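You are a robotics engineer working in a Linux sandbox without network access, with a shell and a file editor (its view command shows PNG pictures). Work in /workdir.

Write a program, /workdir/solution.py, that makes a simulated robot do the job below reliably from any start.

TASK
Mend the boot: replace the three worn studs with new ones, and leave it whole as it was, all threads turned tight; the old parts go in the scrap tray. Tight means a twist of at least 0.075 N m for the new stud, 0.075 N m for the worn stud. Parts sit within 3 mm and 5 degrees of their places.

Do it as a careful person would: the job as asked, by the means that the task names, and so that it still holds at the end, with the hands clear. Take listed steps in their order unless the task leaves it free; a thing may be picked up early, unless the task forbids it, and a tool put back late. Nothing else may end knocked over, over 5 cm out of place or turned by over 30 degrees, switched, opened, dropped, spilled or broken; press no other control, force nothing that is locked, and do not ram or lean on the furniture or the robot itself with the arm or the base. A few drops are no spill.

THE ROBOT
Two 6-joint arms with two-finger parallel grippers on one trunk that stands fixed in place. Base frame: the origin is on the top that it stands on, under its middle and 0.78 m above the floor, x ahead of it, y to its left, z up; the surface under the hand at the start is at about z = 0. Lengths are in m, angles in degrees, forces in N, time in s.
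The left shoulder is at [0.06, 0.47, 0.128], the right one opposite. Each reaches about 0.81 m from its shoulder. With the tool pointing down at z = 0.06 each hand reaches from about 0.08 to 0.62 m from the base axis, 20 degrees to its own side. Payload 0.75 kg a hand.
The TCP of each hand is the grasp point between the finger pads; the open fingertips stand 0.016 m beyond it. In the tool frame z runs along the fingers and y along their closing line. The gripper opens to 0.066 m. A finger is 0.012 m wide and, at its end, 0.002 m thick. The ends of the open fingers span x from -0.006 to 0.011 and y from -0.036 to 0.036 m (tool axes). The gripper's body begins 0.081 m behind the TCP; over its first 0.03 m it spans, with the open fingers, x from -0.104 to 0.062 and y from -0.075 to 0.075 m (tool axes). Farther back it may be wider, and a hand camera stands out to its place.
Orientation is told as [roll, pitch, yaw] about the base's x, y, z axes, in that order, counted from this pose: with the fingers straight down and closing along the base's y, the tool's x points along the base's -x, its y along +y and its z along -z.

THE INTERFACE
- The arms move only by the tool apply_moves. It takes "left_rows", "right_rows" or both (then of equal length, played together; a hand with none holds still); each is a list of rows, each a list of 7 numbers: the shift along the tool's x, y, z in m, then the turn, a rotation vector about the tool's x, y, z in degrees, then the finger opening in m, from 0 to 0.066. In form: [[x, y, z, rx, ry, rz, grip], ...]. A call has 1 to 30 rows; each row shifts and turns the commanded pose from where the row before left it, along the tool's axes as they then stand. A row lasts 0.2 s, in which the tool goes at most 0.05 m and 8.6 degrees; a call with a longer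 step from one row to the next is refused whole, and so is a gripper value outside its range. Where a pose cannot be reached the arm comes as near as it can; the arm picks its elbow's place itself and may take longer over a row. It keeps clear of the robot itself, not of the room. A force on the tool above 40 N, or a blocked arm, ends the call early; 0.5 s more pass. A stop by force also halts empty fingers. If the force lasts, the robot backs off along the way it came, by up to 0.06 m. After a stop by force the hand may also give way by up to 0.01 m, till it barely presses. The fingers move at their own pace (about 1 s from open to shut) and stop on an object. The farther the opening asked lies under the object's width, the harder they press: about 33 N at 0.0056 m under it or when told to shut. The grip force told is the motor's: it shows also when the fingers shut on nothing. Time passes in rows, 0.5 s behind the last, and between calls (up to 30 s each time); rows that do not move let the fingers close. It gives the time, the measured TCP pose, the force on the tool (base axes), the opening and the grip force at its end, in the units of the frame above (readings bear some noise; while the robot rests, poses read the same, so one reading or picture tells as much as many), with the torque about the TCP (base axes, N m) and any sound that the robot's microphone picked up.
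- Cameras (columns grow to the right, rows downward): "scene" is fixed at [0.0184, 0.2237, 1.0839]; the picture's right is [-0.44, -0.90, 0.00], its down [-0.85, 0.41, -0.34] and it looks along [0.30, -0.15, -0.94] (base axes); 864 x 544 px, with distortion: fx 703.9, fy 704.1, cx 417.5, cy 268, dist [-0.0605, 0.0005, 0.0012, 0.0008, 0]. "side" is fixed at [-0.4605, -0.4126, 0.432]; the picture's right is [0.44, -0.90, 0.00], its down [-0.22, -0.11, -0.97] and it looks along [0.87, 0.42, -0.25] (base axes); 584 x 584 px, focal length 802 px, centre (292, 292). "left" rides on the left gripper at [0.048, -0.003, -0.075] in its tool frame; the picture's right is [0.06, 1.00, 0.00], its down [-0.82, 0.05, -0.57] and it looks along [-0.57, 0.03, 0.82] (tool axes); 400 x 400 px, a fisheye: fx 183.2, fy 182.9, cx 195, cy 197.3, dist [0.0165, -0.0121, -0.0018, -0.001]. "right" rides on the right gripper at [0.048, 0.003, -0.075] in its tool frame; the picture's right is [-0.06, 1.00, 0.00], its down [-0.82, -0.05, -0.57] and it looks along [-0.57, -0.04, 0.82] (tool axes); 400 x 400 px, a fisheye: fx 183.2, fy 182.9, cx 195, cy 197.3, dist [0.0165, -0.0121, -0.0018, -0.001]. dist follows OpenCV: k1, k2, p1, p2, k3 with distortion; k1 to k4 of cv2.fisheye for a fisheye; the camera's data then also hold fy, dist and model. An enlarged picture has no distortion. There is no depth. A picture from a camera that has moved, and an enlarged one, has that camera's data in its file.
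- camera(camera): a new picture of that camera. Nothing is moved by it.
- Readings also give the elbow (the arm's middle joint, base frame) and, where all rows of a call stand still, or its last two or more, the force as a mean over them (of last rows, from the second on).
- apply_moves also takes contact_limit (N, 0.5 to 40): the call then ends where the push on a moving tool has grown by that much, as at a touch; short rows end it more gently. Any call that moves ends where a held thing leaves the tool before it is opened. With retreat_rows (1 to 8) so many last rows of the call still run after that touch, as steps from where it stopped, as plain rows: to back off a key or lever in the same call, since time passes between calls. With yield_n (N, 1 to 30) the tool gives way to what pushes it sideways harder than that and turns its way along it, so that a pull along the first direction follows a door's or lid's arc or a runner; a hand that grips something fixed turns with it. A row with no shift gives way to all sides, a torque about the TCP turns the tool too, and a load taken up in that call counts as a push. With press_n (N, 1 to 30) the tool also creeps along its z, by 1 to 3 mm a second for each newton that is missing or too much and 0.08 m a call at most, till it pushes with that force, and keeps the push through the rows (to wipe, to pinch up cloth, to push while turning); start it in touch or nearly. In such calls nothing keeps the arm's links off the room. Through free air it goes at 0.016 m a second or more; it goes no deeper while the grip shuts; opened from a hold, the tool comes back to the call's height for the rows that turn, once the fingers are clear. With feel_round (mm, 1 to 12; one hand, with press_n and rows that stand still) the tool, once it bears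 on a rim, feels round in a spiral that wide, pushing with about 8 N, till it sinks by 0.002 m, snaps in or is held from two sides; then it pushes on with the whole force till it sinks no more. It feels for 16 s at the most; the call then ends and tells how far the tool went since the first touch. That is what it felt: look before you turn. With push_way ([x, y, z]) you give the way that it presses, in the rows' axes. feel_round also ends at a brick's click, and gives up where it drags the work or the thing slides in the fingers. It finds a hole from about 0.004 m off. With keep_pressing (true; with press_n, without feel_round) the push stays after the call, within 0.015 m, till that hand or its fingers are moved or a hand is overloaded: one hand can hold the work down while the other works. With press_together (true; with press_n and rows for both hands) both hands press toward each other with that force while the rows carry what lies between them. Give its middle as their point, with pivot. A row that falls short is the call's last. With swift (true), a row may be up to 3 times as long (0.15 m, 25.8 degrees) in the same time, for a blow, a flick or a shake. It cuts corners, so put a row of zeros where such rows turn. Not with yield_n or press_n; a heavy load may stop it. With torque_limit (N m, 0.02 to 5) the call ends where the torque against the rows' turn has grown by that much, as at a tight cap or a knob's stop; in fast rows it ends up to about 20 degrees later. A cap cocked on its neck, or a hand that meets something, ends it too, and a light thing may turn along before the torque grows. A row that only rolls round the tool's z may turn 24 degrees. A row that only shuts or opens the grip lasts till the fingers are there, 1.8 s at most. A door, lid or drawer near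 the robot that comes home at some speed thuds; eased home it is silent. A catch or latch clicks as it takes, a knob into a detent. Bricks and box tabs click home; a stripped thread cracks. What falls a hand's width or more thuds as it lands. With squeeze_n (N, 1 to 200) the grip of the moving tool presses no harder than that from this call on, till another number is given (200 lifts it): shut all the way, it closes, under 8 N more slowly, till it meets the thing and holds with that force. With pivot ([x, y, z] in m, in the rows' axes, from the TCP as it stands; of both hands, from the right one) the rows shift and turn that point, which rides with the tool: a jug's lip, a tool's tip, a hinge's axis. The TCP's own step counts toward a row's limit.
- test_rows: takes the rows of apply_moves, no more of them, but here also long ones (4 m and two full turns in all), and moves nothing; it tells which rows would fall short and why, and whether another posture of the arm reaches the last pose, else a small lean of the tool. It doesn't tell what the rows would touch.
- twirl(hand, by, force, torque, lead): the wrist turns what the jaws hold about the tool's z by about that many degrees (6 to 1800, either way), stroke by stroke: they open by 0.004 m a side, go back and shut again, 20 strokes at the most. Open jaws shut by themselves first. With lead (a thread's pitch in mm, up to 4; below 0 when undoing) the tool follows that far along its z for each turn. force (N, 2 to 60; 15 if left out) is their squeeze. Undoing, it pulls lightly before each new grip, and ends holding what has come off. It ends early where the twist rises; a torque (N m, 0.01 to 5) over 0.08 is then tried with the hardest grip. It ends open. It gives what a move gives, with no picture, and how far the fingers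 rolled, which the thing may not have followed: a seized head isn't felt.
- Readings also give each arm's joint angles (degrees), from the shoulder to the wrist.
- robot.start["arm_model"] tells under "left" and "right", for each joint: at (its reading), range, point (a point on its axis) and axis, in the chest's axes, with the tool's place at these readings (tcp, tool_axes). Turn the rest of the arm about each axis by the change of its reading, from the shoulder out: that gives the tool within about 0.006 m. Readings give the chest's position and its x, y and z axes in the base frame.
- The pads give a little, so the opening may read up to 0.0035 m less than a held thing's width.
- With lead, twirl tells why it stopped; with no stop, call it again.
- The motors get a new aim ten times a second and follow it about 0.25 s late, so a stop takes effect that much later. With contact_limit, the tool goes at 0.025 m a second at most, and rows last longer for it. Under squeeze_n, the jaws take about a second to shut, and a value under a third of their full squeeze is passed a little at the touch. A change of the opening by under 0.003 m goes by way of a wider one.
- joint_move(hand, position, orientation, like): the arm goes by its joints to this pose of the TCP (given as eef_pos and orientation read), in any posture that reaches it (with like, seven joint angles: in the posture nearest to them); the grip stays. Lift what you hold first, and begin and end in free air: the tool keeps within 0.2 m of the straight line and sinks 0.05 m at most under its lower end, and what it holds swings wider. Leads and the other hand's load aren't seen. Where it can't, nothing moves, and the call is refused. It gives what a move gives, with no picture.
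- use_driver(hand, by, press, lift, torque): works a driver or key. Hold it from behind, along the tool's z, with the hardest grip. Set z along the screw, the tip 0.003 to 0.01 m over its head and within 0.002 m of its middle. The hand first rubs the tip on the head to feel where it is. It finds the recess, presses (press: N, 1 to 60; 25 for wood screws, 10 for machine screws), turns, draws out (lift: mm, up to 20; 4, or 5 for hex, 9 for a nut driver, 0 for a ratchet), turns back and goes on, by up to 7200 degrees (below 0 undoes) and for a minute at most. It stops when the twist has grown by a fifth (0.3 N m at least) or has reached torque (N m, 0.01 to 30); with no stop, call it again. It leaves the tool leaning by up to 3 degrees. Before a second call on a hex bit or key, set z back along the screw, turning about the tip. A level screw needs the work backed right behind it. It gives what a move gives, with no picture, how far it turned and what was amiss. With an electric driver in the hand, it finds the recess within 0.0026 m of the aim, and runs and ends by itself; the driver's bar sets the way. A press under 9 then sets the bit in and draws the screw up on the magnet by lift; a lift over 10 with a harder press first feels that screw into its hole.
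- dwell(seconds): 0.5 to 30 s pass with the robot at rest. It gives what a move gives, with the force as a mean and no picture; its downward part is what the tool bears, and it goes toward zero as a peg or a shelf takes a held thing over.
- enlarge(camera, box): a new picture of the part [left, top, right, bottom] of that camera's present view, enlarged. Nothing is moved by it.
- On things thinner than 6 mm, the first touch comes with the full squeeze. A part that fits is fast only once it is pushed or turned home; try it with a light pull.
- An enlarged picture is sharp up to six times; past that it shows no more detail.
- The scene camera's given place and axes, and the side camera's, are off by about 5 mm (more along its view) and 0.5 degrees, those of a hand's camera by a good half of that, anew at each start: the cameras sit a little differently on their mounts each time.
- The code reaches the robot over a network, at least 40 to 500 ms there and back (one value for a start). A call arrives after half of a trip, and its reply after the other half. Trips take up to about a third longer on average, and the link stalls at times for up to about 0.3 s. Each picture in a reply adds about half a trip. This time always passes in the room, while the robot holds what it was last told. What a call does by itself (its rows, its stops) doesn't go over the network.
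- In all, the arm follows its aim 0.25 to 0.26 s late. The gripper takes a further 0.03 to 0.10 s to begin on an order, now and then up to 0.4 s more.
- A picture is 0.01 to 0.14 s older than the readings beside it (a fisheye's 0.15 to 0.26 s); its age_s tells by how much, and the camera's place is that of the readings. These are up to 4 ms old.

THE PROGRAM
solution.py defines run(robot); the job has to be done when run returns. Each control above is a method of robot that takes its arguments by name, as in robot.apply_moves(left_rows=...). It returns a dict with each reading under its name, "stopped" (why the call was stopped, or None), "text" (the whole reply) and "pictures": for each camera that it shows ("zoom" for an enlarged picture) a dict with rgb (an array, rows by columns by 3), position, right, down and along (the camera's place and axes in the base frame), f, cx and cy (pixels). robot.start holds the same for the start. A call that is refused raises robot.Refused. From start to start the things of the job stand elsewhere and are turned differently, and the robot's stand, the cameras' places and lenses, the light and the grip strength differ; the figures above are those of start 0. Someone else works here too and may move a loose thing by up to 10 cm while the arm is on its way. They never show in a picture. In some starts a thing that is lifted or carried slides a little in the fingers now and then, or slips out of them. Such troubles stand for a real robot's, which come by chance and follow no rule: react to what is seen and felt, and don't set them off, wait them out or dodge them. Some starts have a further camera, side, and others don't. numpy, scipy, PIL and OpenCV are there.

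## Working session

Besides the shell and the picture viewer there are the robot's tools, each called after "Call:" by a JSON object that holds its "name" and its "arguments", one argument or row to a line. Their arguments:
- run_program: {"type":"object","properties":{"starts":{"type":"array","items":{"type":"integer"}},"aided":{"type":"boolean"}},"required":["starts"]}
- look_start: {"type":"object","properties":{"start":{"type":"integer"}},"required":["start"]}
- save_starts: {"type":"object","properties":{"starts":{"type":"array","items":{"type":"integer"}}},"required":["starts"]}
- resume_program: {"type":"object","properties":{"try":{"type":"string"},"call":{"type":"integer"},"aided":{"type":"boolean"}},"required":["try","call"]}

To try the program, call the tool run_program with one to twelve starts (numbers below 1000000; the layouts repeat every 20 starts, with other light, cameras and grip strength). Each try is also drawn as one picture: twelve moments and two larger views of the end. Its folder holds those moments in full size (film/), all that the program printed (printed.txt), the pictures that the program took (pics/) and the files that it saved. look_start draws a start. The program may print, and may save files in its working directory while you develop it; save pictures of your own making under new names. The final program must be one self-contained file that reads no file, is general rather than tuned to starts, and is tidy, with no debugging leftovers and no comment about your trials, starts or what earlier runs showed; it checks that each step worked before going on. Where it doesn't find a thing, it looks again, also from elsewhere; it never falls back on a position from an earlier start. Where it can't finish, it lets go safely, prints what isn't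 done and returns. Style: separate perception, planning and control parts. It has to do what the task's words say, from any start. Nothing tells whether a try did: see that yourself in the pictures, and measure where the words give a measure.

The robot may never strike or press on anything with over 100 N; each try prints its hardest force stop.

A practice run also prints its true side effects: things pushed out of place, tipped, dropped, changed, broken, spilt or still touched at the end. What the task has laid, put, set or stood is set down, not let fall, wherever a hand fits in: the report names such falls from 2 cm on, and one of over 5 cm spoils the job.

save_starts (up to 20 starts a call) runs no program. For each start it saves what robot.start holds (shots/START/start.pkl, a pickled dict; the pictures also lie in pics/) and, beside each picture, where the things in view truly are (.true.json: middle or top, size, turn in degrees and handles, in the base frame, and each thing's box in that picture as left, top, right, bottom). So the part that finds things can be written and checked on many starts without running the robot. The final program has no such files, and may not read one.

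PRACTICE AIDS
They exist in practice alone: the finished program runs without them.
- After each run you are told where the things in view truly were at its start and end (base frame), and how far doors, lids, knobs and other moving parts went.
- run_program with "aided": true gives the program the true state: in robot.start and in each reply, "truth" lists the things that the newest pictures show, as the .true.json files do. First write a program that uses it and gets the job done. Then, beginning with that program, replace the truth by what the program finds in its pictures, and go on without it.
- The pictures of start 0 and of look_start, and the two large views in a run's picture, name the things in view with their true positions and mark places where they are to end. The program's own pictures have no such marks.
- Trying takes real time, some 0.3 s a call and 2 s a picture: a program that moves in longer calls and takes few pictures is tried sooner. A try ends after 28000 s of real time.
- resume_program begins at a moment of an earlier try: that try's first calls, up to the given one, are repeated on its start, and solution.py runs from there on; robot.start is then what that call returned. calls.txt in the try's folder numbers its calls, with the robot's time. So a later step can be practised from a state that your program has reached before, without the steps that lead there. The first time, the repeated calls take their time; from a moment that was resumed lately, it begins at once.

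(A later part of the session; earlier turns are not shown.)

```bash
cd /workdir && cat src/3_estimation.py src/4_planning.py
```

```text
# ======================================================================================
# Estimation
# ======================================================================================

SIDES = ("left", "right")
JOINTS = [0, 1, 3, 4, 5, 6]                 # the joints that move, among the seven that are read
FINGERTIPS = 0.0165                         # how far they stand beyond the TCP


def read_joints(reading, side):
    return np.array(reading[side + "_joint angles"], float)[JOINTS]


class Chain:
    """An arm as its model describes it."""

    def __init__(self, start, side):
        model, chest = start["arm_model"][side], np.array(start["chest position"])
        self.zero = np.array(model["at"])[JOINTS]
        self.points = np.array(model["point"])[JOINTS] + chest
        self.axes = unit(np.array(model["axis"], float)[JOINTS])
        self.tool = Pose(np.array(model["tcp"]) + chest, orthonormal(model["tool_axes"]))
        _, self.shoulder, elbow, _, wrist, _ = self.points
        self.span = norm(elbow - self.shoulder) + norm(wrist - elbow)
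        self.hand_length = norm(self.tool.p - wrist)
        self.roll_sign = np.sign(self.axes[5] @ self.tool.R[:, 2])

    def forward(self, joints):
        """The tool's pose, and a point and the direction of each joint's axis."""
        moved, points, axes = Pose(np.zeros(3), np.eye(3)), [], []
        for point, axis, angle in zip(self.points, self.axes, joints - self.zero):
            points.append(moved @ point)
            axes.append(moved.R @ axis)
            moved = moved @ Pose.about(point, axis * angle)
        return moved @ self.tool, np.array(points), np.array(axes)

    def inverse(self, goal, joints):
        """The joint angles near the given ones that put the tool at the goal."""
        for _ in range(30):
            tool, points, axes = self.forward(joints)
            error = np.r_[goal.p - tool.p, 0.2 * RAD * turn_vector(goal.R @ tool.R.T)]
            if norm(error) < 1e-5:
                break
            slopes = RAD * np.vstack([np.cross(axes, tool.p - points).T, 0.2 * axes.T])
            step = np.linalg.solve(slopes.T @ slopes + 1e-9 * np.eye(6), slopes.T @ error)
            joints = joints + step * min(1, 15 / abs(step).max())
            joints[2] = max(joints[2], 15)      # the elbow is never quite straight
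        return joints

    @staticmethod
    def loads(points, axes):
        """Roughly the torque of the links' weight about each joint."""
        masses = np.array([(points[1] + points[2]) / 2, (points[2] + points[4]) / 2, points[5]])
        return np.array([7.5 * (np.cross(masses[first:] - point, -UP) @ axis).sum()
                         for point, axis, first in zip(points, axes, (0, 0, 1, 2, 2, 2))])


@dataclass(eq=False)
class Place:
    """A seat on the boot or in the rack. Its kind is what stands there: new, worn, socket or None."""
    kind: str
    on_boot: bool
    yaw: float
    slots: np.ndarray


@dataclass
class Bearing:
    mark: np.ndarray
    ray: np.ndarray             # in the camera's axes
    spread: float
    distance: float = None


@dataclass
class Look:
    side: str                   # a hand, or None for the scene camera
    joints: np.ndarray
    read: Pose
    own: np.ndarray             # slots of the error that this look has to itself
    board: np.ndarray           # slots of the board's shift at its time
    bearings: dict = field(default_factory=dict)


class Survey:
    """One least-squares estimate of where the seats are and of how arms and cameras misread their poses.

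    An arm's readings err by an offset and a bending under load in each joint, and its camera sits
    askew on its mount. The board may be nudged whenever a hand has worked on it.
    """

    def __init__(self, start):
        self.value, self.prior, self.spread = np.zeros(0), np.zeros(0), np.zeros(0)
        self.covariance = np.zeros((0, 0))
        self.looks, self.fixes, self.last_look = [], [], {}
        self.chains = {side: Chain(start, side) for side in SIDES}
        self.mounts = {side: read_tool(start, side).inverse() @ View(start["pictures"][side]).pose for side in SIDES}
        self.offsets = {side: self.unknown(0, [1, 1.5, 1.5, 2.5, 2.5, 3.5]) for side in SIDES}
        self.bending = {side: self.unknown(0, [0.01, 0.25, 0.3, 0.6, 0.6, 0.01]) for side in SIDES}
        self.askew = {side: self.unknown(0, [0.003] * 3 + [0.35] * 3) for side in SIDES}
        self.scene = self.unknown(0, [0.006] * 3 + [0.5] * 3)
        self.size_bias = self.unknown(0, [0.004])
        self.levels, self.board, self.middle = {}, None, None

    def unknown(self, prior, spread):
        """Add unknowns and give their slots."""
        count, prior = len(spread), np.broadcast_to(prior, len(spread))
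        self.value, self.prior = np.r_[self.value, prior], np.r_[self.prior, prior]
        self.spread = np.r_[self.spread, spread]
        self.covariance = np.pad(self.covariance, (0, count))
        self.covariance[-count:, -count:] = np.diag(np.square(spread))
        return np.arange(len(self.value) - count, len(self.value))

    # ---- The seats

    def begin_map(self, middle):
        self.board = self.unknown(0, [1e-5, 1e-5, 1e-3])
        self.middle = middle if self.middle is None else self.middle

    def add_place(self, kind, on_boot, yaw, seat):
        if on_boot not in self.levels:
            self.levels[on_boot] = self.unknown(seat[2], [0.012])
        return Place(kind, on_boot, yaw, np.r_[self.unknown(seat[:2], [0.05, 0.05]), self.levels[on_boot]])

    def board_was_touched(self):
        self.board = self.unknown(self.value[self.board], [0.0012, 0.0012, 0.3])

    def height(self, on_boot):
        return self.value[self.levels[on_boot][0]]

    def seat(self, place, board=None):
        x, y, angle = self.value[self.board if board is None else board]
        return Pose.about(self.middle, angle * UP) @ self.value[place.slots] + [x, y, 0]

    def stud_pose(self, place):
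        return Pose(self.seat(place), turn(place.yaw * UP))

    # ---- The arms and cameras

    def misreading(self, side, joints):
        """The motion that takes the read pose of a tool to its true one, with the joints' axes and loads."""
        _, points, axes = self.chains[side].forward(joints)
        loads = Chain.loads(points, axes)
        errors = self.value[self.offsets[side]] + self.value[self.bending[side]] * loads
        motion = Pose(np.zeros(3), np.eye(3))
        for point, axis, error in zip(points, axes, errors):
            motion = motion @ Pose.about(point, axis * error)
        return motion, points, axes, loads

    def correction(self, side, joints):
        """The misreading, with what the hand's last look showed beyond it."""
        motion = self.misreading(side, joints)[0]
        if side not in self.last_look:
            return motion
        look = self.last_look[side]
        own = self.value[look.own]
        return Pose.about(look.read @ self.mounts[side].p, own[3:]).shifted(own[:3]) @ motion

    def mount(self, side):
        """The pose of a hand's camera in its tool's frame."""
        askew = self.value[self.askew[side]]
        return Pose(self.mounts[side].p + askew[:3], turn(askew[3:]) @ self.mounts[side].R)

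    def hand_look(self, side, reading):
        own = self.unknown(0, [0.0003] * 3 + [0.15] * 3)
        self.looks.append(Look(side, read_joints(reading, side), read_tool(reading, side), own, self.board))
        self.last_look[side] = self.looks[-1]
        return self.looks[-1]

    def scene_look(self, picture):
        return Look(None, None, View(picture).pose, self.scene, self.board)

    def camera(self, look):
        """The true pose of a look's camera, and how its place and turn depend on the unknowns."""
        slopes = np.zeros((6, len(self.value)))
        slopes[:, look.own] = np.diag([1, 1, 1, RAD, RAD, RAD])
        pose = look.read
        if look.side:
            motion, points, axes, loads = self.misreading(look.side, look.joints)
            mount = self.mount(look.side)
            pose = motion @ look.read @ mount
            by_joint = RAD * np.vstack([np.cross(axes, look.read @ mount.p - points).T, axes.T])
            slopes[:, self.offsets[look.side]] = by_joint
            slopes[:, self.bending[look.side]] = by_joint * loads
            slopes[:3, self.askew[look.side][:3]] = look.read.R
            slopes[3:, self.askew[look.side][3:]] = look.read.R * RAD
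        own = self.value[look.own]
        return Pose(pose.p + own[:3], turn(own[3:]) @ pose.R), slopes

    def sight_line(self, look, camera, place, mark):
        """Direction and distance of a place's mark from the camera, and the slopes of both (log distance)."""
        pose, by_camera = camera
        seat = self.seat(place, look.board)
        distance, ray = norm(seat + mark - pose.p), unit(seat + mark - pose.p)
        apart = -by_camera[:3]
        apart[:, place.slots] += np.eye(3)
        apart[:, look.board] += np.column_stack([*np.eye(3)[:2], RAD * np.cross(UP, seat - self.middle)])
        return ray, distance, apart / distance + skew(ray) @ by_camera[3:], ray @ apart / distance

    def fix_mount(self, side, point, ray):
        """Note that a hand's camera sees this point of the tool in this direction (tool frame)."""
        mount, slots = self.mount(side), self.askew[side]
        distance, expected = norm(point - mount.p), unit(point - mount.p)
        across = across_of(expected)
        slopes = np.hstack([-across / distance, across @ skew(expected) * RAD])
        spread = 0.00015 / distance
        self.fixes.append((slots, slopes / spread, (across @ ray + slopes @ self.value[slots]) / spread))

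    def solve(self):
        for _ in range(3):
            rows, gaps = [np.diag(1 / self.spread)], [(self.prior - self.value) / self.spread]
            for slots, slopes, target in self.fixes:
                rows.append(np.zeros((len(slopes), len(self.value))))
                rows[-1][:, slots] = slopes
                gaps.append(target - slopes @ self.value[slots])
            trusted = sum(map(len, gaps))
            for look in filter(lambda look: look.bearings, self.looks):
                camera = self.camera(look)
                for place, seen in look.bearings.items():
                    ray, distance, by_ray, by_distance = self.sight_line(look, camera, place, seen.mark)
                    across = across_of(camera[0].R @ seen.ray)
                    rows.append(across @ by_ray / seen.spread)
                    gaps.append(-across @ ray / seen.spread)
                    if seen.distance:
                        by_distance[self.size_bias] += 1
                        rows.append(by_distance[None] / 0.007)
                        gaps.append((np.log(seen.distance / distance) - self.value[self.size_bias]) / 0.007)
            A, b = np.vstack(rows) * self.spread, np.concatenate(gaps)
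            weight = np.ones(len(b))
            for _ in range(5):          # bearings that fit badly count less and less
                normal = (A * weight[:, None]).T @ A
                step = np.linalg.solve(normal, A.T @ (weight * b))
                weight[trusted:] = 1 / (1 + ((b - A @ step)[trusted:] / 2.5) ** 2)
            self.value = self.value + step * self.spread
        self.covariance = np.linalg.inv(normal) * np.outer(self.spread, self.spread)


def across_of(direction):
    first = unit(np.cross(direction, np.eye(3)[abs(direction).argmin()]))
    return np.array([first, np.cross(direction, first)])


def consistent_choice(options, covariance):
    """From (index, score, offset, spread) options pick at most one per index, such that all agree.

    The covariance is that of the offsets, two numbers per index.
    """
    best = (0, [])
    for seed in options:
        mean, cov, chosen, total, left = np.zeros(len(covariance)), covariance, [], 0, [seed]
        while left:
            gains = []
            for index, score, offset, spread in left:
                k = slice(2 * index, 2 * index + 2)
                weight = np.linalg.inv(cov[k, k] + spread ** 2 * np.eye(2))
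                gains.append((40 * (score - 0.14) - (offset - mean[k]) @ weight @ (offset - mean[k]) / 2, k, weight))
            pick = max(range(len(left)), key=lambda n: gains[n][0])
            gain, k, weight = gains[pick]
            if chosen and gain < 0:
                break
            chosen.append(left[pick])
            total += gain
            mean = mean + cov[:, k] @ weight @ (left[pick][2] - mean[k])
            cov = cov - cov[:, k] @ weight @ cov[k]
            left = [option for option in options if all(option[0] != other[0] for other in chosen)]
        best = max(best, (total, chosen), key=lambda entry: entry[0])
    return best[1]


# ======================================================================================
# Planning
# ======================================================================================

# A hand is placed by its pinch (the point on its axis between the ends of the pads), the way
# it points, and its twist (its roll from the arm's own plane; a rising twist tightens).
PINCH = 0.015                   # the pinch, from the TCP
PINCH_HEIGHT = 0.0055           # where it takes a stud, above the stud's seat
HOVER = 0.07                    # height above the boot's seats at which a hand looks and travels
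TWIST_LIMIT = 155
FLATS_TURN = 30                 # the pads lie flat on a stud this far round from its outline's yaw
ELBOW_MARGIN = 0.011            # the wrist stays so far inside the arm's span
# Blocks that stand out of the gripper, as x, y and z ranges in the tool frame.
GRIPPER_BLOCKS = [((-0.018, 0.018), (-0.075, 0.075), (-0.097, -0.070)),
                  ((0.0, 0.062), (-0.008, 0.008), (-0.100, -0.070)),
                  ((-0.104, -0.060), (-0.022, 0.022), (-0.135, -0.095)),
                  ((-0.020, 0.020), (-0.035, 0.035), (-0.070, -0.020))]
GRIPPER_POINTS = np.array([point for block in GRIPPER_BLOCKS for point in
                           itertools.product(*(np.linspace(*span, 3) for span in block))])


def pinch_of(pose):
    return pose.p + PINCH * pose.R[:, 2]


def lean_of(pose):
    return norm(turn_between(-UP, pose.R[:, 2]))


class Reach:
    """The poses that one arm can take."""

    def __init__(self, chain):
        self.chain = chain

    def outward(self, point):
        return unit(level(point - self.chain.shoulder, 0))

    def heading(self, point):
        out = self.outward(point)
        return np.arctan2(out[1], out[0]) / RAD

    def twist_of(self, pose):
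        upright = turn(turn_between(pose.R[:, 2], -UP)) @ pose.R
        return wrap(self.heading(pinch_of(pose)) - np.arctan2(-upright[0, 1], upright[1, 1]) / RAD)

    def stretch(self, point, R):
        """The pose with its pinch at the point and these axes, leaned outward as far as the reach needs."""
        sideways = np.cross(self.outward(point), UP)
        for lean in np.arange(0, 60, 0.5):
            axes = turn(sideways * lean) @ R
            wrist = point - axes[:, 2] * (self.chain.hand_length + PINCH)
            if norm(wrist - self.chain.shoulder) < self.chain.span - ELBOW_MARGIN:
                break
        return Pose(point - PINCH * axes[:, 2], axes)

    def axes(self, point, twist, pointing=-UP):
        return turn(turn_between(-UP, pointing)) @ turn((self.heading(point) - twist) * UP) @ POINT_DOWN

    def stance(self, point, twist=0.0, pointing=-UP):
        return self.stretch(point, self.axes(point, twist, pointing))

    def leg(self, start, goal, step=0.025):
        """Poses along the straight way from start to goal, each within reach."""
        a, b = pinch_of(start), pinch_of(goal)
        first, last = self.twist_of(start), self.twist_of(goal)
        count = int(max(1, np.ceil(norm(b - a) / step), np.ceil(abs(last - first) / 30)))
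        return [self.stance(a + (b - a) * t, first + (last - first) * t,
                            unit(start.R[:, 2] * (1 - t) + goal.R[:, 2] * t))
                for t in np.arange(1, count) / count] + [goal]

    def above(self, pose, z):
        return self.stretch(level(pinch_of(pose), z), pose.R)

    def raised(self, pose, height):
        """The pose swung up about the shoulder."""
        arm = level(pinch_of(pose) - self.chain.shoulder, 0)
        return Pose.about(self.chain.shoulder, np.cross(unit(arm), UP) * height / norm(arm) / RAD) @ pose


@dataclass
class Boot:
    """The room that the boot takes up."""
    sole: Blob
    top: float

    def clearance(self, pose):
        points = pose @ GRIPPER_POINTS
        return np.maximum(-self.sole.depth_of(points) - 0.005, points[:, 2] - self.top).min()

    def hides(self, eye, point):
        return point[2] < self.top - 0.04 and self.sole.depth_of(meet_level(eye, point - eye, self.top))[0] > -0.02


def crowding(boot, pose):
    """A cost that grows as the gripper comes near the boot."""
    return (max(0.0, 0.016 - boot.clearance(pose)) / 0.004) ** 2


def in_clear_view(tool, mount, point, opening, holding):
    """Whether a hand's camera sees a stud at the point past its own fingers, and steeply enough."""
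    ray = tool.inverse() @ point - mount.p
    if norm(ray) > 0.33 or unit(tool.R @ ray)[2] > -0.45 or unit(ray) @ mount.R[:, 2] < 0.5:
        return False
    share = (FINGERTIPS - mount.p[2]) / ray[2]
    x, y, _ = mount.p + share * ray
    radius = HEX_RADIUS * MM * share
    return x - radius > 0.008 - 0.2 * max(0, abs(y) - opening / 2) or (not holding and abs(y) + radius < opening / 2)


def work_lean(reach, seat):
    return lean_of(reach.stance(seat + PINCH_HEIGHT * UP))


def plan_pick(reach, boot, stud, socket):
    """(cost, pose) to take a spare stud such that it will stand upright when the hand leans at the socket."""
    tilt = turn([0, work_lean(reach, socket) / np.cos((180 - TWIST_LIMIT) * RAD), 0])
    point = stud.p + PINCH_HEIGHT * UP
    options = []
    for yaw in FLATS_TURN + np.arange(0, 360, 60):
        wanted = stud.R @ turn(yaw * UP) @ POINT_DOWN @ tilt
        pose = reach.stretch(point, wanted)
        if abs(reach.twist_of(pose)) <= TWIST_LIMIT:
            askew = abs(np.arcsin(pose.R[2, 1]) / RAD)        # the pads should be level across
            options.append((askew + 0.5 * norm(turn_vector(pose.R @ wanted.T)) + crowding(boot, pose), pose))
    return min(options, key=lambda option: option[0])


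def plan_entry(reach, held, seat):
    """The pose that holds a stud (held: its pose in the tool frame) upright with its seat at the point."""
    straighten = turn(turn_between(-held.R[:, 2], UP))
    options = []
    for twist in np.arange(-TWIST_LIMIT, 31, 15.0):
        wanted = reach.axes(seat, twist) @ straighten
        R = reach.stretch(seat + wanted @ (PINCH * UP - held.p), wanted).R
        options.append((norm(turn_vector(R @ wanted.T)) + twist / 70, Pose(seat - R @ held.p, R)))
    return min(options, key=lambda option: option[0])[1]


def plan_drop(reach, boot, point):
    """(cost, pose) with the pinch at a point in the tray."""
    toward = unit(level(boot.sole.middle - point, 0))
    poses = [reach.stance(point, twist, unit(slope * toward - UP))
             for twist in np.arange(-150, 151, 30.0) for slope in (0, 0.2)]
    return min(((0.15 * lean_of(pose) + crowding(boot, pose) - 10 * min(boot.clearance(pose), 0.05), pose)
                for pose in poses), key=lambda option: option[0])
```

```bash
cd /workdir && cat src/5_control.py src/6_looking.py
```

```text
# ======================================================================================
# Control
# ======================================================================================

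WIDE, ASIDE, SHUT = 0.066, 0.029, 0.0       # finger openings; at ASIDE they pass round a stud
FIRM, HARDEST = 20, 200                     # squeeze in N
STROKE_END = 150                            # the wrist rolls between these readings, either way
SHOULDER, ROLL = np.eye(6)[1], np.eye(6)[5]
FRICTION_BAND = np.array([0.15, 0.65, 0.45, 0.15, 0.15, 0.3])   # how far each joint trails its command
SHOULDER_STIFFNESS = 5.0                                        # N m per degree
LEFT_ALONE = np.array([0.35, 0, 1.0, 0, 0, 0])                  # errors of a joint that the others make up for


class Dropped(Trouble):
    """The held stud has left the fingers."""


class Hand:
    """Moves one hand to true poses, by way of the survey's correction of its readings.

    The large joints stick, so near the work the shoulder alone sets the height and the wrist
    makes the corrections across.
    """

    def __init__(self, robot, side, survey):
        self.robot, self.side, self.survey = robot, side, survey
        self.chain = survey.chains[side]
        self.reach = Reach(self.chain)
        self.reading = robot.start
        self.opening = WIDE
        self.lead = np.zeros(6)             # how far the command is ahead of each joint

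    # ---- Readings

    @property
    def joints(self):
        return read_joints(self.reading, self.side)

    @property
    def pose(self):
        return self.survey.correction(self.side, self.joints) @ read_tool(self.reading, self.side)

    @property
    def pinch(self):
        return pinch_of(self.pose)

    @property
    def lever(self):
        return norm((self.pinch - self.chain.shoulder)[:2])

    @property
    def wrist(self):
        """The wrist's roll; it rises when tightening."""
        return self.chain.roll_sign * self.joints[5]

    @property
    def width(self):
        return self.reading[self.side + "_grip_width"]

    @property
    def holding(self):
        return self.opening == SHUT and self.width > 0.004

    @property
    def lift(self):
        """The upward force on the tool."""
        return self.reading.get(self.side + "_mean force", self.reading[self.side + "_contact_force"])[2]

    @property
    def twisting(self):
        """The torque with which the wrist tightens."""
        return -np.dot(self.reading[self.side + "_ft_torque"], read_tool(self.reading, self.side).R[:, 2])

    # ---- Rows

    def row(self, shift=(0, 0, 0), vector=(0, 0, 0)):
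        return [float(v) for v in (*shift, *vector, self.opening)]

    def rows_by(self, motion, step=0.03):
        vector = turn_vector(motion.R)
        count = int(max(1, np.ceil(norm(motion.p) / step), np.ceil(norm(vector) / 8)))
        return [self.row(turn(vector * k / count).T @ motion.p / count, vector / count) for k in range(count)]

    def roll_rows(self, angle, pitch=0.0, rate=23):
        count = int(max(1, np.ceil(abs(angle) / rate)))
        return [self.row((0, 0, pitch * MM * angle / 360 / count), (0, 0, angle / count))] * count

    def joint_motion(self, joints, change):
        return self.chain.forward(joints)[0].inverse() @ self.chain.forward(joints + change)[0]

    def send(self, rows, change=0, **options):
        """Play rows that change the joints' command so much; gives whether a limit stopped them."""
        was_holding, before = self.holding, self.joints
        for first in range(0, len(rows), 30):
            self.reading = self.robot.apply_moves(**{self.side + "_rows": rows[first:first + 30]}, **options)
            if self.reading["stopped"]:
                break
        moved = self.joints - before
        lead = np.where(abs(moved) > 0.15, np.sign(moved), self.lead + change - moved)
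        self.lead = np.clip(lead, -FRICTION_BAND, FRICTION_BAND) * (1 - ROLL)
        log_call(self, len(rows), options)  #DEV
        if was_holding and self.opening == SHUT and not self.holding:
            raise Dropped("a stud slipped out of the fingers")
        if self.reading["stopped"] and "torque_limit" not in options:
            raise Trouble(f"the {self.side} hand met something")
        return bool(self.reading["stopped"])

    # ---- Long moves

    def readings_for(self, goal, joints):
        """What the pose and the joints will read when the tool is truly at the goal."""
        offset = self.chain.forward(self.joints)[0].p - read_tool(self.reading, self.side).p
        for _ in range(2):
            read = self.survey.correction(self.side, joints).inverse() @ goal
            joints = self.chain.inverse(read.shifted(offset), joints)
        return read, joints

    def go(self, goal, step=0.03):
        rows, last, joints, lead = [], read_tool(self.reading, self.side), self.joints, self.lead
        for pose in self.reach.leg(self.pose, goal):
            read, after = self.readings_for(pose, joints)
            lead = np.where(abs(after - joints) > 0.15, np.sign(after - joints) * FRICTION_BAND, lead)
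            command = read @ self.joint_motion(after, lead - self.lead)
            rows += self.rows_by(last.inverse() @ command, step)
            last, joints = command, after
        self.send(rows)
        self.lead = lead

    def travel(self, goal, z):
        """Go straight up to the height z, then over to the goal, rolling on the spot first."""
        if self.pinch[2] < z - 0.012:
            self.go(self.reach.above(self.pose, z), 0.015)
        angle = self.reach.twist_of(goal) - self.reach.twist_of(self.pose)
        if abs(angle) > 40:
            self.send(self.roll_rows(angle))
        self.go(goal)

    # ---- Fine moves

    def nudge(self, step, rest=0):
        """Move the joints by small angles, first taking up the slack of those that have to turn back."""
        way = np.sign(step) * (abs(step) > 0.06)
        change = step + way * (FRICTION_BAND - way * self.lead) * (1 - ROLL)
        self.send(self.rows_by(self.joint_motion(self.joints, change), 0.006) + [self.row()] * rest, change)

    def swing(self, height, rest=0):
        """Raise or lower the hand by the shoulder alone."""
        self.nudge(-SHOULDER * height / self.lever / RAD, rest)

    def settle(self, goal, across=0.0008, along=0.0016, tries=8):
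        """Bring the pinch to that of the goal, within these bounds; gives the error that is left."""
        for attempt in range(tries + 1):
            error = pinch_of(goal) - self.pinch
            _, points, axes = self.chain.forward(self.joints)
            slopes = np.vstack([np.cross(axes, pinch_of(read_tool(self.reading, self.side)) - points).T * RAD, axes.T])
            gap = np.r_[error, turn_vector(goal.R @ self.pose.R.T)]
            if attempt == tries or (norm(error[:2]) < across and abs(error[2]) < along and norm(gap[3:]) < 2):
                log("settle", attempt, error / MM, norm(gap[3:]))  #DEV
                return error
            if abs(error[2]) < 0.7 * along:
                gap[2] = 0
            free = abs(np.linalg.solve(slopes, gap)) >= LEFT_ALONE
            weights, step = np.array([1e4] * 3 + [1] * 3), np.zeros(6)
            step[free] = np.linalg.lstsq(slopes[:, free] * weights[:, None], gap * weights, rcond=None)[0]
            self.nudge(step)

    def touch_down(self, most):
        """Lower the hand until it bears lightly on something; gives whether it does."""
        start, lag = self.pinch[2], 0
        step = 0.4 * RAD * self.lever
        while start - self.pinch[2] < most:
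            before = self.pinch[2]
            self.swing(-step, rest=2)
            lag = max(0, lag + 1 - (before - self.pinch[2]) / step)
            if lag > 4.5 or (lag > 0.6 and self.lift > 5.5):
                return True
        return False

    def comes_away(self):
        """Pull lightly on the held stud: does it rise, or is it still in its thread?"""
        self.shut(HARDEST)
        start = self.pinch[2]
        for pull in range(1, 6):
            self.swing(0.004, rest=2)
            if self.pinch[2] - start > 0.0035:
                return True
            if pull > 1 and self.lift < -11:
                break
        stretch = min(0.4 * pull, max(0, -self.lift) * self.lever / SHOULDER_STIFFNESS)
        self.send(self.rows_by(self.joint_motion(self.joints, SHOULDER * (FRICTION_BAND + stretch))))
        self.lead = np.zeros(6)
        return False

    # ---- Fingers and wrist

    def open(self, opening):
        if opening != self.opening:
            self.opening = opening
            self.send([self.row()])

    def shut(self, squeeze):
        self.opening = SHUT
        self.send([self.row()], squeeze_n=squeeze)
        return self.holding

    def roll(self, angle, pitch=0.0, rate=23, **options):
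        """Gives how far the wrist rolled, and whether a limit stopped it."""
        before = self.wrist
        stopped = self.send(self.roll_rows(angle, pitch, rate), **options)
        return self.wrist - before, stopped

    def regrip(self, direction, point):
        """Let go of a stud, roll back by whole flats for a stroke in that direction, and take it at the point."""
        flats = (STROKE_END + 8 + direction * self.wrist) // 60
        twist = self.reach.twist_of(self.pose) - direction * 60 * flats
        self.open(ASIDE)
        self.roll(-direction * 60 * flats)
        error = self.settle(self.reach.stance(point, twist), 0.0013, 0.0018)
        if norm(error) > 0.004 or not self.shut(FIRM):
            raise Trouble("the fingers lost their place on a stud")

    def tighten(self, torque):
        """Twist a seated stud home in small steps. Gives whether the torque was reached, and the angle."""
        self.shut(HARDEST)
        start, width, last = self.wrist, self.width, 0
        while self.wrist - start < 24 and self.wrist < 168 and self.width < width + 0.001:
            self.send(self.roll_rows(2) + [self.row()] * 2)
            if min(last, self.twisting) > torque:
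                return True, self.wrist - start
            last = self.twisting
        return False, self.wrist - start


# ======================================================================================
# Looking: takes the pictures and feeds the survey
# ======================================================================================

BENCH = np.array([0.35, 0.0, 0.0])          # the middle of what both hands can reach
ROUGH_LEVELS = {True: 0.13, False: 0.03}    # planes in which the sole and the rack are first sought
SOLE_BELOW_SEATS = 0.008
STUD_COUNT = 3


class Eyes:
    def __init__(self, robot, survey):
        self.robot, self.survey = robot, survey
        self.places, self.calibrated = [], set()
        self.overview, self.blobs = None, {}

    def view(self, camera, pose):
        return View(self.robot.camera(camera=camera)["pictures"][camera], pose)

    def enlarged(self, camera, view, points, margin):
        return View(self.robot.enlarge(camera=camera, box=view.box(points, margin))["pictures"]["zoom"], view.pose)

    def those(self, kind, on_boot):
        return [place for place in self.places if place.kind == kind and place.on_boot == on_boot]

    # ---- With the scene camera

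    def map_bench(self):
        survey = self.survey
        view = self.view("scene", None)
        view.pose = survey.camera(survey.scene_look(view.picture))[0]
        sole = find_sole(view, level(BENCH, ROUGH_LEVELS[True]))
        if not sole:
            raise Trouble("the boot was not found")
        near = level(sole.middle, ROUGH_LEVELS[False])
        rack, tray = find_rack(view, near), find_tray(view, near)
        if not rack or not tray:
            raise Trouble("the rack or the tray was not found")
        self.blobs = {"sole": sole, "rack": rack, "tray": tray}
        survey.begin_map(sole.middle)
        self.overview, self.overview_pose = survey.scene_look(view.picture), view.pose
        survey.looks.append(self.overview)
        for blob, kinds, on_boot in ((sole, ("new", "worn"), True), (rack, ("new",), False)):
            fits = scan(self.enlarged("scene", view, blob.outline, 0.015), blob, kinds, on_boot)
            z = np.median([fit.pose.p[2] for fit in fits])
            for fit in fits:
                ray = unit(fit.mark - view.pose.p)
                seat = meet_level(view.pose.p, ray, z + mark_of(fit.kind)[2]) - mark_of(fit.kind)
                self.places.append(survey.add_place(fit.kind, on_boot, fit.yaw, seat))
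                self.overview.bearings[self.places[-1]] = Bearing(mark_of(fit.kind), ray @ view.pose.R, 0.0005)
        survey.solve()
        log_map(self)  #DEV

    def outline(self, name, z):
        """A blob of the overview, where it lies by what is known now."""
        old, new = self.overview_pose, self.survey.camera(self.overview)[0]
        blob = self.blobs[name]
        return Blob(*(meet_level(new.p, (points - old.p) @ old.R @ new.R.T, z)
                      for points in (blob.outline, blob.corners)))

    @property
    def boot(self):
        z = self.survey.height(True)
        return Boot(self.outline("sole", z - SOLE_BELOW_SEATS), z + (HEX_HEIGHT + CAPS["new"][2]) * MM)

    @property
    def tray(self):
        return self.outline("tray", self.survey.height(False) + 0.005)

    # ---- With a hand's camera

    def visible(self, hand, tool, opening):
        mount, boot = self.survey.mount(hand.side), self.boot
        return [place for place in self.places if place.kind
                and in_clear_view(tool, mount, self.survey.seat(place) + mark_of(place.kind), opening, hand.holding)
                and not boot.hides(tool @ mount.p, self.survey.seat(place))]

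    def look(self, hand, target, close_ups):
        """Measure the places that a hand sees, so many of them in close-ups; gives those it found."""
        survey = self.survey
        look = survey.hand_look(hand.side, hand.reading)
        view = self.view(hand.side, survey.camera(look)[0])
        for place, guess in self.recognise(look, view, self.visible(hand, hand.pose, hand.width)):
            fit = locate(view, guess, place.kind, place.on_boot, 3)
            if fit.score > 0.27:
                look.bearings[place] = Bearing(mark_of(place.kind), unit(view.pose.inverse() @ fit.mark), 0.0022)
        survey.solve()
        view.pose = survey.camera(look)[0]
        for place in spread_out(look.bearings, target)[:close_ups]:
            mark = mark_of(place.kind)
            close_up = self.enlarged(hand.side, view, survey.seat(place) + mark, 0.022)
            fit = locate(close_up, survey.stud_pose(place), place.kind, place.on_boot, 3)
            if fit.score > 0.45:
                seen = view.pose.inverse() @ fit.mark
                look.bearings[place] = Bearing(mark, unit(seen), 0.0006, norm(seen))
        survey.solve()
        log_look(self, hand, look)  #DEV
        return list(look.bearings)

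    def recognise(self, look, view, places):
        """Match what a picture shows to these places, as far as the uncertainty of the survey allows."""
        if not places:
            return []
        survey, camera = self.survey, self.survey.camera(look)
        lines = [survey.sight_line(look, camera, place, mark_of(place.kind)) for place in places]
        slopes = np.vstack([across_of(ray) @ by_ray for ray, _, by_ray, _ in lines])
        covariance = slopes @ survey.covariance @ slopes.T
        options = []
        for index, (place, (ray, distance, _, _)) in enumerate(zip(places, lines)):
            spread = np.sqrt(np.diag(covariance)[2 * index:2 * index + 2].max())
            window = np.clip(3.5 * spread * distance / MM, 7, 55)
            options += [(index, score, across_of(ray) @ seen, 0.0012 / distance) for score, seen in
                        candidates(view, survey.stud_pose(place), place.kind, place.on_boot, window)]
        matches = []
        for index, _, offset, _ in consistent_choice(options, covariance):
            ray, distance, _, _ = lines[index]
            shift = distance * (offset @ across_of(ray) + (np.sqrt(1 - offset @ offset) - 1) * ray)
            matches.append((places[index], survey.stud_pose(places[index]).shifted(shift)))
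        return matches

    def calibrate(self, hand):
        """Measure how a hand's camera sits, from where it sees the open fingers."""
        view = View(self.robot.start["pictures"][hand.side], self.survey.mount(hand.side))
        for sign in (-1, 1):
            tip = np.array([0.002, sign * hand.width / 2, 0.010])
            point, ray, score = locate_finger(self.enlarged(hand.side, view, tip, 0.024), hand.width, sign)
            log("finger", score, (ray - unit(point - view.pose.p)) * norm(point - view.pose.p) / MM)  #DEV
            if score > 0.5:
                self.survey.fix_mount(hand.side, point, ray)
                self.calibrated.add(hand.side)
        self.survey.solve()

    def held_stud(self, hand, guess):
        """The pose of the new stud between the fingers, in the tool's frame."""
        view = View(self.robot.start["pictures"][hand.side], self.survey.mount(hand.side))
        close_up = self.enlarged(hand.side, view, guess @ mark_of("new"), 0.024)
        fit = locate(close_up, guess, "new", False, 5, tilt_spread=2)
        log("held", fit.score, fit.pose.p / MM, turn_between(-UP, fit.pose.R[:, 2]), "guess", guess.p / MM, turn_between(-UP, guess.R[:, 2]))  #DEV
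        return fit.pose if fit.score > 0.3 else guess

    def tray_spots(self, hand):
        view = self.view(hand.side, hand.pose @ self.survey.mount(hand.side))
        tray = find_tray(view, self.tray.middle)
        log("tray", self.tray.middle / MM, tray and tray.middle / MM)  #DEV
        return free_spots(view, tray) if tray else []


def spread_out(bearings, first):
    """The places in an order that starts with the given one and keeps their bearings far apart."""
    order = [first] if first in bearings else []
    while len(order) < len(bearings):
        order.append(max((place for place in bearings if place not in order), key=lambda place: (
            (place.kind != "socket") * min([norm(bearings[place].ray - bearings[other].ray) for other in order]
                                           or [bearings[place].ray[2]]))))
    return order
```

```bash
cd /workdir && cat src/7_job.py src/dev.py
```

```text
# ======================================================================================
# The job
# ======================================================================================

THREAD = 360 * SHANK_LENGTH / PITCH         # the angle from a thread's first catch to its seat
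TORQUE = 0.16                               # well over what counts as tight
CLOSE = 0.032                               # height over its goal from which a hand takes its last look


class Job:
    def __init__(self, robot):
        self.survey = Survey(robot.start)
        self.eyes = Eyes(robot, self.survey)
        self.hands = [Hand(robot, side, self.survey) for side in SIDES]

    def run(self):
        self.park(self.hands)
        self.eyes.map_bench()
        while self.eyes.those("worn", True):
            hand, place, spare = self.next_step()
            say("=== step", hand.side, self.survey.seat(place) / MM, self.survey.seat(spare) / MM)  #DEV
            self.park([other for other in self.hands if other is not hand])
            self.take_out(hand, place)
            self.scrap(hand)
            held = self.pick(hand, spare, place)
            self.put_in(hand, place, held)
        self.park(self.hands)

    @property
    def travel_height(self):
        known = any(look.side and look.bearings for look in self.survey.looks)
        return self.survey.height(True) + (HOVER if known else 1.5 * HOVER)

    def park(self, hands):
        for hand in hands:
            point = level(hand.chain.shoulder + [0.24, 0, 0], 0.315)
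            if norm(pinch_of(hand.pose) - point) > 0.04:
                hand.travel(hand.reach.stance(point), 0.27)

    def next_step(self):
        survey, boot, tray = self.survey, self.eyes.boot, self.eyes.tray
        worn, spares = self.eyes.those("worn", True), self.eyes.those("new", False)
        costs = {}
        for hand in self.hands:
            to_tray = plan_drop(hand.reach, boot, tray.middle)[0]
            for place, spare in itertools.product(worn, spares):
                seat = survey.seat(place)
                costs[hand, place, spare] = (to_tray + 20 * norm(seat - hand.chain.shoulder) + work_lean(hand.reach, seat)
                                             + plan_pick(hand.reach, boot, survey.stud_pose(spare), seat)[0])
        plans = [list(zip(hands, worn, order)) for order in itertools.permutations(spares, len(worn))
                 for hands in itertools.product(self.hands, repeat=len(worn))]
        best = min(plans, key=lambda plan: sum(costs[step] for step in plan))
        return min(best, key=lambda step: costs[step] + 10 * norm(pinch_of(step[0].pose) - survey.seat(step[1])))

    def best_view(self, hand, place, poses):
        def merit(pose):
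            seen = self.eyes.visible(hand, pose, hand.width if hand.holding else WIDE)
            return (sum(1 if other.on_boot == place.on_boot else 0.2 for other in seen) + 2 * (place in seen)
                    - crowding(self.eyes.boot, pose) - abs(hand.reach.twist_of(pose) - hand.wrist) / 400)
        return max(poses, key=merit)

    def hover(self, hand, place):
        """Bring a hand over a place, and have it find the place from there."""
        point = level(self.survey.seat(place), self.travel_height)
        poses = [hand.reach.stance(point, twist) for twist in np.arange(-150, 151, 30)]
        hand.travel(self.best_view(hand, place, poses), point[2])
        if not hand.holding:
            hand.open(WIDE)
        found = self.eyes.look(hand, place, 2)
        if len(found) < 2 and place not in found:
            raise Trouble("the studs are not where they were")
        if hand.side not in self.eyes.calibrated:
            self.eyes.calibrate(hand)

    def reach_down(self, hand, goal):
        hand.open(ASIDE)
        hand.settle(hand.reach.raised(goal, 0.012), 0.0012, 0.004)
        if norm(hand.settle(goal)) > 0.003:
            raise Trouble("the fingers did not get round a stud")

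    def take_out(self, hand, place):
        reach = hand.reach

        def grip_point(undone=0):
            return self.survey.seat(place) + (PINCH_HEIGHT + PITCH * MM * min(undone, THREAD) / 360) * UP
        self.hover(hand, place)
        flat = (reach.heading(grip_point()) - place.yaw - FLATS_TURN) % 60
        poses = [reach.raised(reach.stance(grip_point(), flat + twist), CLOSE) for twist in (-60, 0, 60)]
        hand.travel(self.best_view(hand, place, poses), 0)
        self.eyes.look(hand, place, 3)
        self.reach_down(hand, reach.stance(grip_point(), hand.wrist + wrap(flat - hand.wrist, 60)))
        if not hand.shut(HARDEST):
            raise Trouble("the worn stud was not between the fingers")
        self.survey.board_was_touched()
        undone = -hand.roll(-60, PITCH, rate=8)[0]
        while undone < 1.7 * THREAD:
            hand.regrip(-1, grip_point(undone))
            stroke = hand.wrist + STROKE_END
            if -100 < THREAD - undone - stroke < 150:       # never let go where the thread is about to end
                stroke = max(60, THREAD - undone - 150)
            undone -= hand.roll(-stroke, PITCH)[0]
            log("undone", undone)  #DEV
            if undone > THREAD - 60 and hand.comes_away():
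                place.kind = "socket"
                return
        raise Trouble("a worn stud does not come off")

    def scrap(self, hand):
        reach, boot = hand.reach, self.eyes.boot
        hand.travel(reach.above(plan_drop(reach, boot, self.eyes.tray.middle)[1], self.travel_height), self.travel_height)
        spots = self.eyes.tray_spots(hand)
        if not spots:
            raise Trouble("the tray was not found")
        spot, _ = max(spots, key=lambda spot: 400 * min(spot[1], 0.022) - 30 * norm(spot[0] - hand.chain.shoulder)
                      + 100 * min(-boot.sole.depth_of(spot[0])[0], 0.07))
        goal = reach.raised(plan_drop(reach, boot, level(spot, self.survey.height(False) + 0.003))[1], 0.02)
        hand.travel(reach.above(goal, self.travel_height), self.travel_height)
        hand.go(goal, 0.02)
        hand.settle(goal, 0.003, 0.008)
        hand.touch_down(0.04)
        hand.open(ASIDE)

    def pick(self, hand, spare, place):
        survey, reach = self.survey, hand.reach

        def plan():
            return plan_pick(reach, self.eyes.boot, survey.stud_pose(spare), survey.seat(place))[1]
        hand.travel(reach.above(plan(), self.travel_height), self.travel_height)
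        hand.open(WIDE)
        self.eyes.look(hand, spare, 1)
        hand.go(reach.raised(plan(), 0.04), 0.02)
        if spare not in self.eyes.look(hand, spare, 3):
            raise Trouble("a spare stud is not where it was")
        self.reach_down(hand, plan().shifted(-0.001 * UP))
        if not hand.shut(HARDEST):
            raise Trouble("the spare stud was not between the fingers")
        held = hand.pose.inverse() @ survey.stud_pose(spare)
        spare.kind = None
        survey.board_was_touched()
        hand.swing(0.02)
        return held

    def put_in(self, hand, place, held):
        survey, reach = self.survey, hand.reach

        def entry(height):
            return reach.raised(plan_entry(reach, held, survey.seat(place) + SHANK_LENGTH * MM * UP), height)
        self.hover(hand, place)
        held = self.eyes.held_stud(hand, held)
        hand.travel(entry(0.024), 0)
        self.eyes.look(hand, place, 3)
        held = self.eyes.held_stud(hand, held)
        hand.settle(entry(0.012), 0.0012, 0.004)
        hand.settle(entry(0.004), 0.0005, 0.002)
        hand.touch_down(0.012)
        log("at mouth", (hand.pose @ held.p - survey.seat(place)) / MM)  #DEV
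        survey.board_was_touched()
        done = hand.roll(90, PITCH, rate=8)[0]
        if hand.comes_away():
            raise Trouble("a new stud did not catch its thread")
        place.kind = "new"
        turned = None
        while done < 1.5 * THREAD:
            if turned is None or hand.wrist > STROKE_END - 45:
                hand.regrip(1, survey.seat(place) + (PINCH_HEIGHT + PITCH * MM * max(0, THREAD - done) / 360) * UP)
            fast = min(THREAD - 70 - done, STROKE_END - hand.wrist)
            if fast > 20:
                turned, stopped = hand.roll(fast, PITCH, torque_limit=0.07)
            else:
                turned, stopped = hand.roll(min(120, STROKE_END - 10 - hand.wrist), PITCH, rate=8, torque_limit=0.05)
            done += turned
            log("done", done)  #DEV
            if stopped:
                tight, turned = hand.tighten(TORQUE)
                done += turned
                log("tight", tight, turned)  #DEV
                if tight:
                    hand.open(ASIDE)
                    return
        raise Trouble("a new stud does not become tight")


def run(robot):
    robot = Counted(robot)  #DEV
    job = Job(robot)
    try:
        job.run()
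    except Trouble as trouble:
        print("Not done:", trouble)
        say("TROUBLE", trouble)  #DEV
    finally:  #DEV
        finish(job)  #DEV
import pickle, os
np.set_printoptions(precision=1, suppress=True, linewidth=200)
DBG = []
def say(*a):
    with open('out.txt', 'a') as f: f.write(' '.join(('%.3g' % x) if isinstance(x, float) else str(x) for x in a) + '\n')
def debug_patch(patch, u, text):
    im = patch.rgb; k = 300 / im.shape[0]; im = cv2.resize(im, (300, 300), interpolation=cv2.INTER_CUBIC)
    for q in u: cv2.circle(im, tuple(int(v) for v in np.round(((q + patch.half + .5) * k - .5) * 16)), 10, (0, 255, 0), -1, cv2.LINE_AA, 4)
    cv2.putText(im, text, (2, 16), 0, .55, (255, 255, 0)); DBG.append(im)
    del DBG[:-400]
def sheet(name, ims=None, cols=8, sz=190):
    from PIL import Image
    ims = DBG if ims is None else ims
    W = Image.new('RGB', (cols * sz, max(1, (len(ims) + cols - 1) // cols) * sz))
    for i, im in enumerate(ims): W.paste(Image.fromarray(im).resize((sz, sz), Image.LANCZOS), ((i % cols) * sz, (i // cols) * sz))
    W.save(name)
def near(r, p, rad=.03):
    return [(t['name'][:4], t['centre'], t['yaw'], t['tilt']) for t in r.get('truth', []) if 'stud' in t['name'] and np.linalg.norm(np.array(t['centre'][:2]) - p[:2]) < rad]
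def log(*a): say('   ', *a)
def log_call(h, n, options):
    r = h.reading; P = h.pose
    say('  #%d t%.0f %s n%d' % (CALLS[0], r['t'], h.side[0], n), options or '', pinch_of(P) / MM, 'lean %.1f w%.0f el%.0f g%.1f' % (lean_of(P), h.wrist, h.joints[2], h.width / MM),
        'F', np.array(r[h.side + '_contact_force']), 'Tz %.2f' % h.twisting, (r['stopped'] or '')[:70], near(r, pinch_of(P), .015) if h.opening == 0 else '', ' '.join(l for l in r['text'].split('\n') if 'sound' in l.lower() or 'hear' in l.lower()))
CALLS = [0]
class Counted:
    def __init__(s, robot): s.__dict__['r'] = robot
    def __getattr__(s, k):
        v = getattr(s.r, k)
        if k in ('apply_moves', 'camera', 'enlarge', 'dwell', 'twirl', 'joint_move'):
            def f(**kw):
                CALLS[0] += 1; r = v(**kw); watch(r); return r
            return f
        return v
def truth_seat(h_or_r, p):
    best = None
    for t in TRUTH.values():
        q = np.array(t['centre']) - [0, 0, .007 if t['name'].startswith('new') else .004]
        if best is None or norm((q - p)[:2]) < norm((best - p)[:2]): best = q
    return best
TRUTH = {}
def log_map(e):
    for t in e.robot.start.get('truth', []):
        if 'stud' in t['name']: TRUTH[len(TRUTH)] = t
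    for p in e.places:
        s = e.survey.seat(p); say('  place', p.kind, p.on_boot, s / MM, 'yaw %.0f' % p.yaw, (s - truth_seat(None, s)) / MM if TRUTH else '')
def log_look(e, hand, look):
    S = e.survey; cam = S.camera(look); out = []
    for p, b in look.bearings.items():
        ray, d, _, _ = S.sight_line(look, cam, p, b.mark)
        out.append('%d%s%s:%.1f%s' % (e.places.index(p), p.kind[0] if p.kind else '-', 'Z' if b.distance else '', norm(cam[0].R @ b.ray - ray) * d / MM, '/%.1f' % ((b.distance - d) / MM) if b.distance else ''))
    say('  LOOK', hand.side, 'vis', [e.places.index(p) for p in e.visible(hand, hand.pose, hand.width)], ' '.join(out), 'own', S.value[look.own] * [1e3, 1e3, 1e3, 1, 1, 1], 'lev %.1f %.1f' % (S.height(True) / MM, S.height(False) / MM), 'brd', S.value[S.board] * [1e3, 1e3, 1])
def finish(job):
    for cam in ('scene', 'left', 'right'): job.eyes.robot.camera(camera=cam)
    sheet('sheet.png')
    pickle.dump(job.survey, open('survey.pkl', 'wb')) if False else None

LAST = {}
def watch(r):
    tools = [np.array(r[s + '_eef_pos']) for s in SIDES if s + '_eef_pos' in r]
    for t in r.get('truth', []):
        if 'centre' not in t: continue
        c = np.array(t['centre']); name = t['name']
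        if 'stud' in name:
            if tools and min(norm(c - p) for p in tools) < .05: continue
            old = LAST.setdefault(name, [])
            if CALLS[0] > 12 and all(norm(c - o) > .004 for o in old): say('  MOVED', name, c / MM, t['yaw'], t['tilt'], '#%d' % CALLS[0])
            if all(norm(c - o) > .002 for o in old): old.append(c)
        elif name in ('scrap tray', 'iron last', 'black football boot'):
            if name in LAST and (norm(c - LAST[name][0]) > .0025 or abs(wrap(t['yaw'] - LAST[name][1])) > 1.5):
                say('  MOVED', name, (c - LAST[name][0]) / MM, t['yaw'], '#%d' % CALLS[0]); del LAST[name]
            LAST.setdefault(name, (c, t['yaw']))
```

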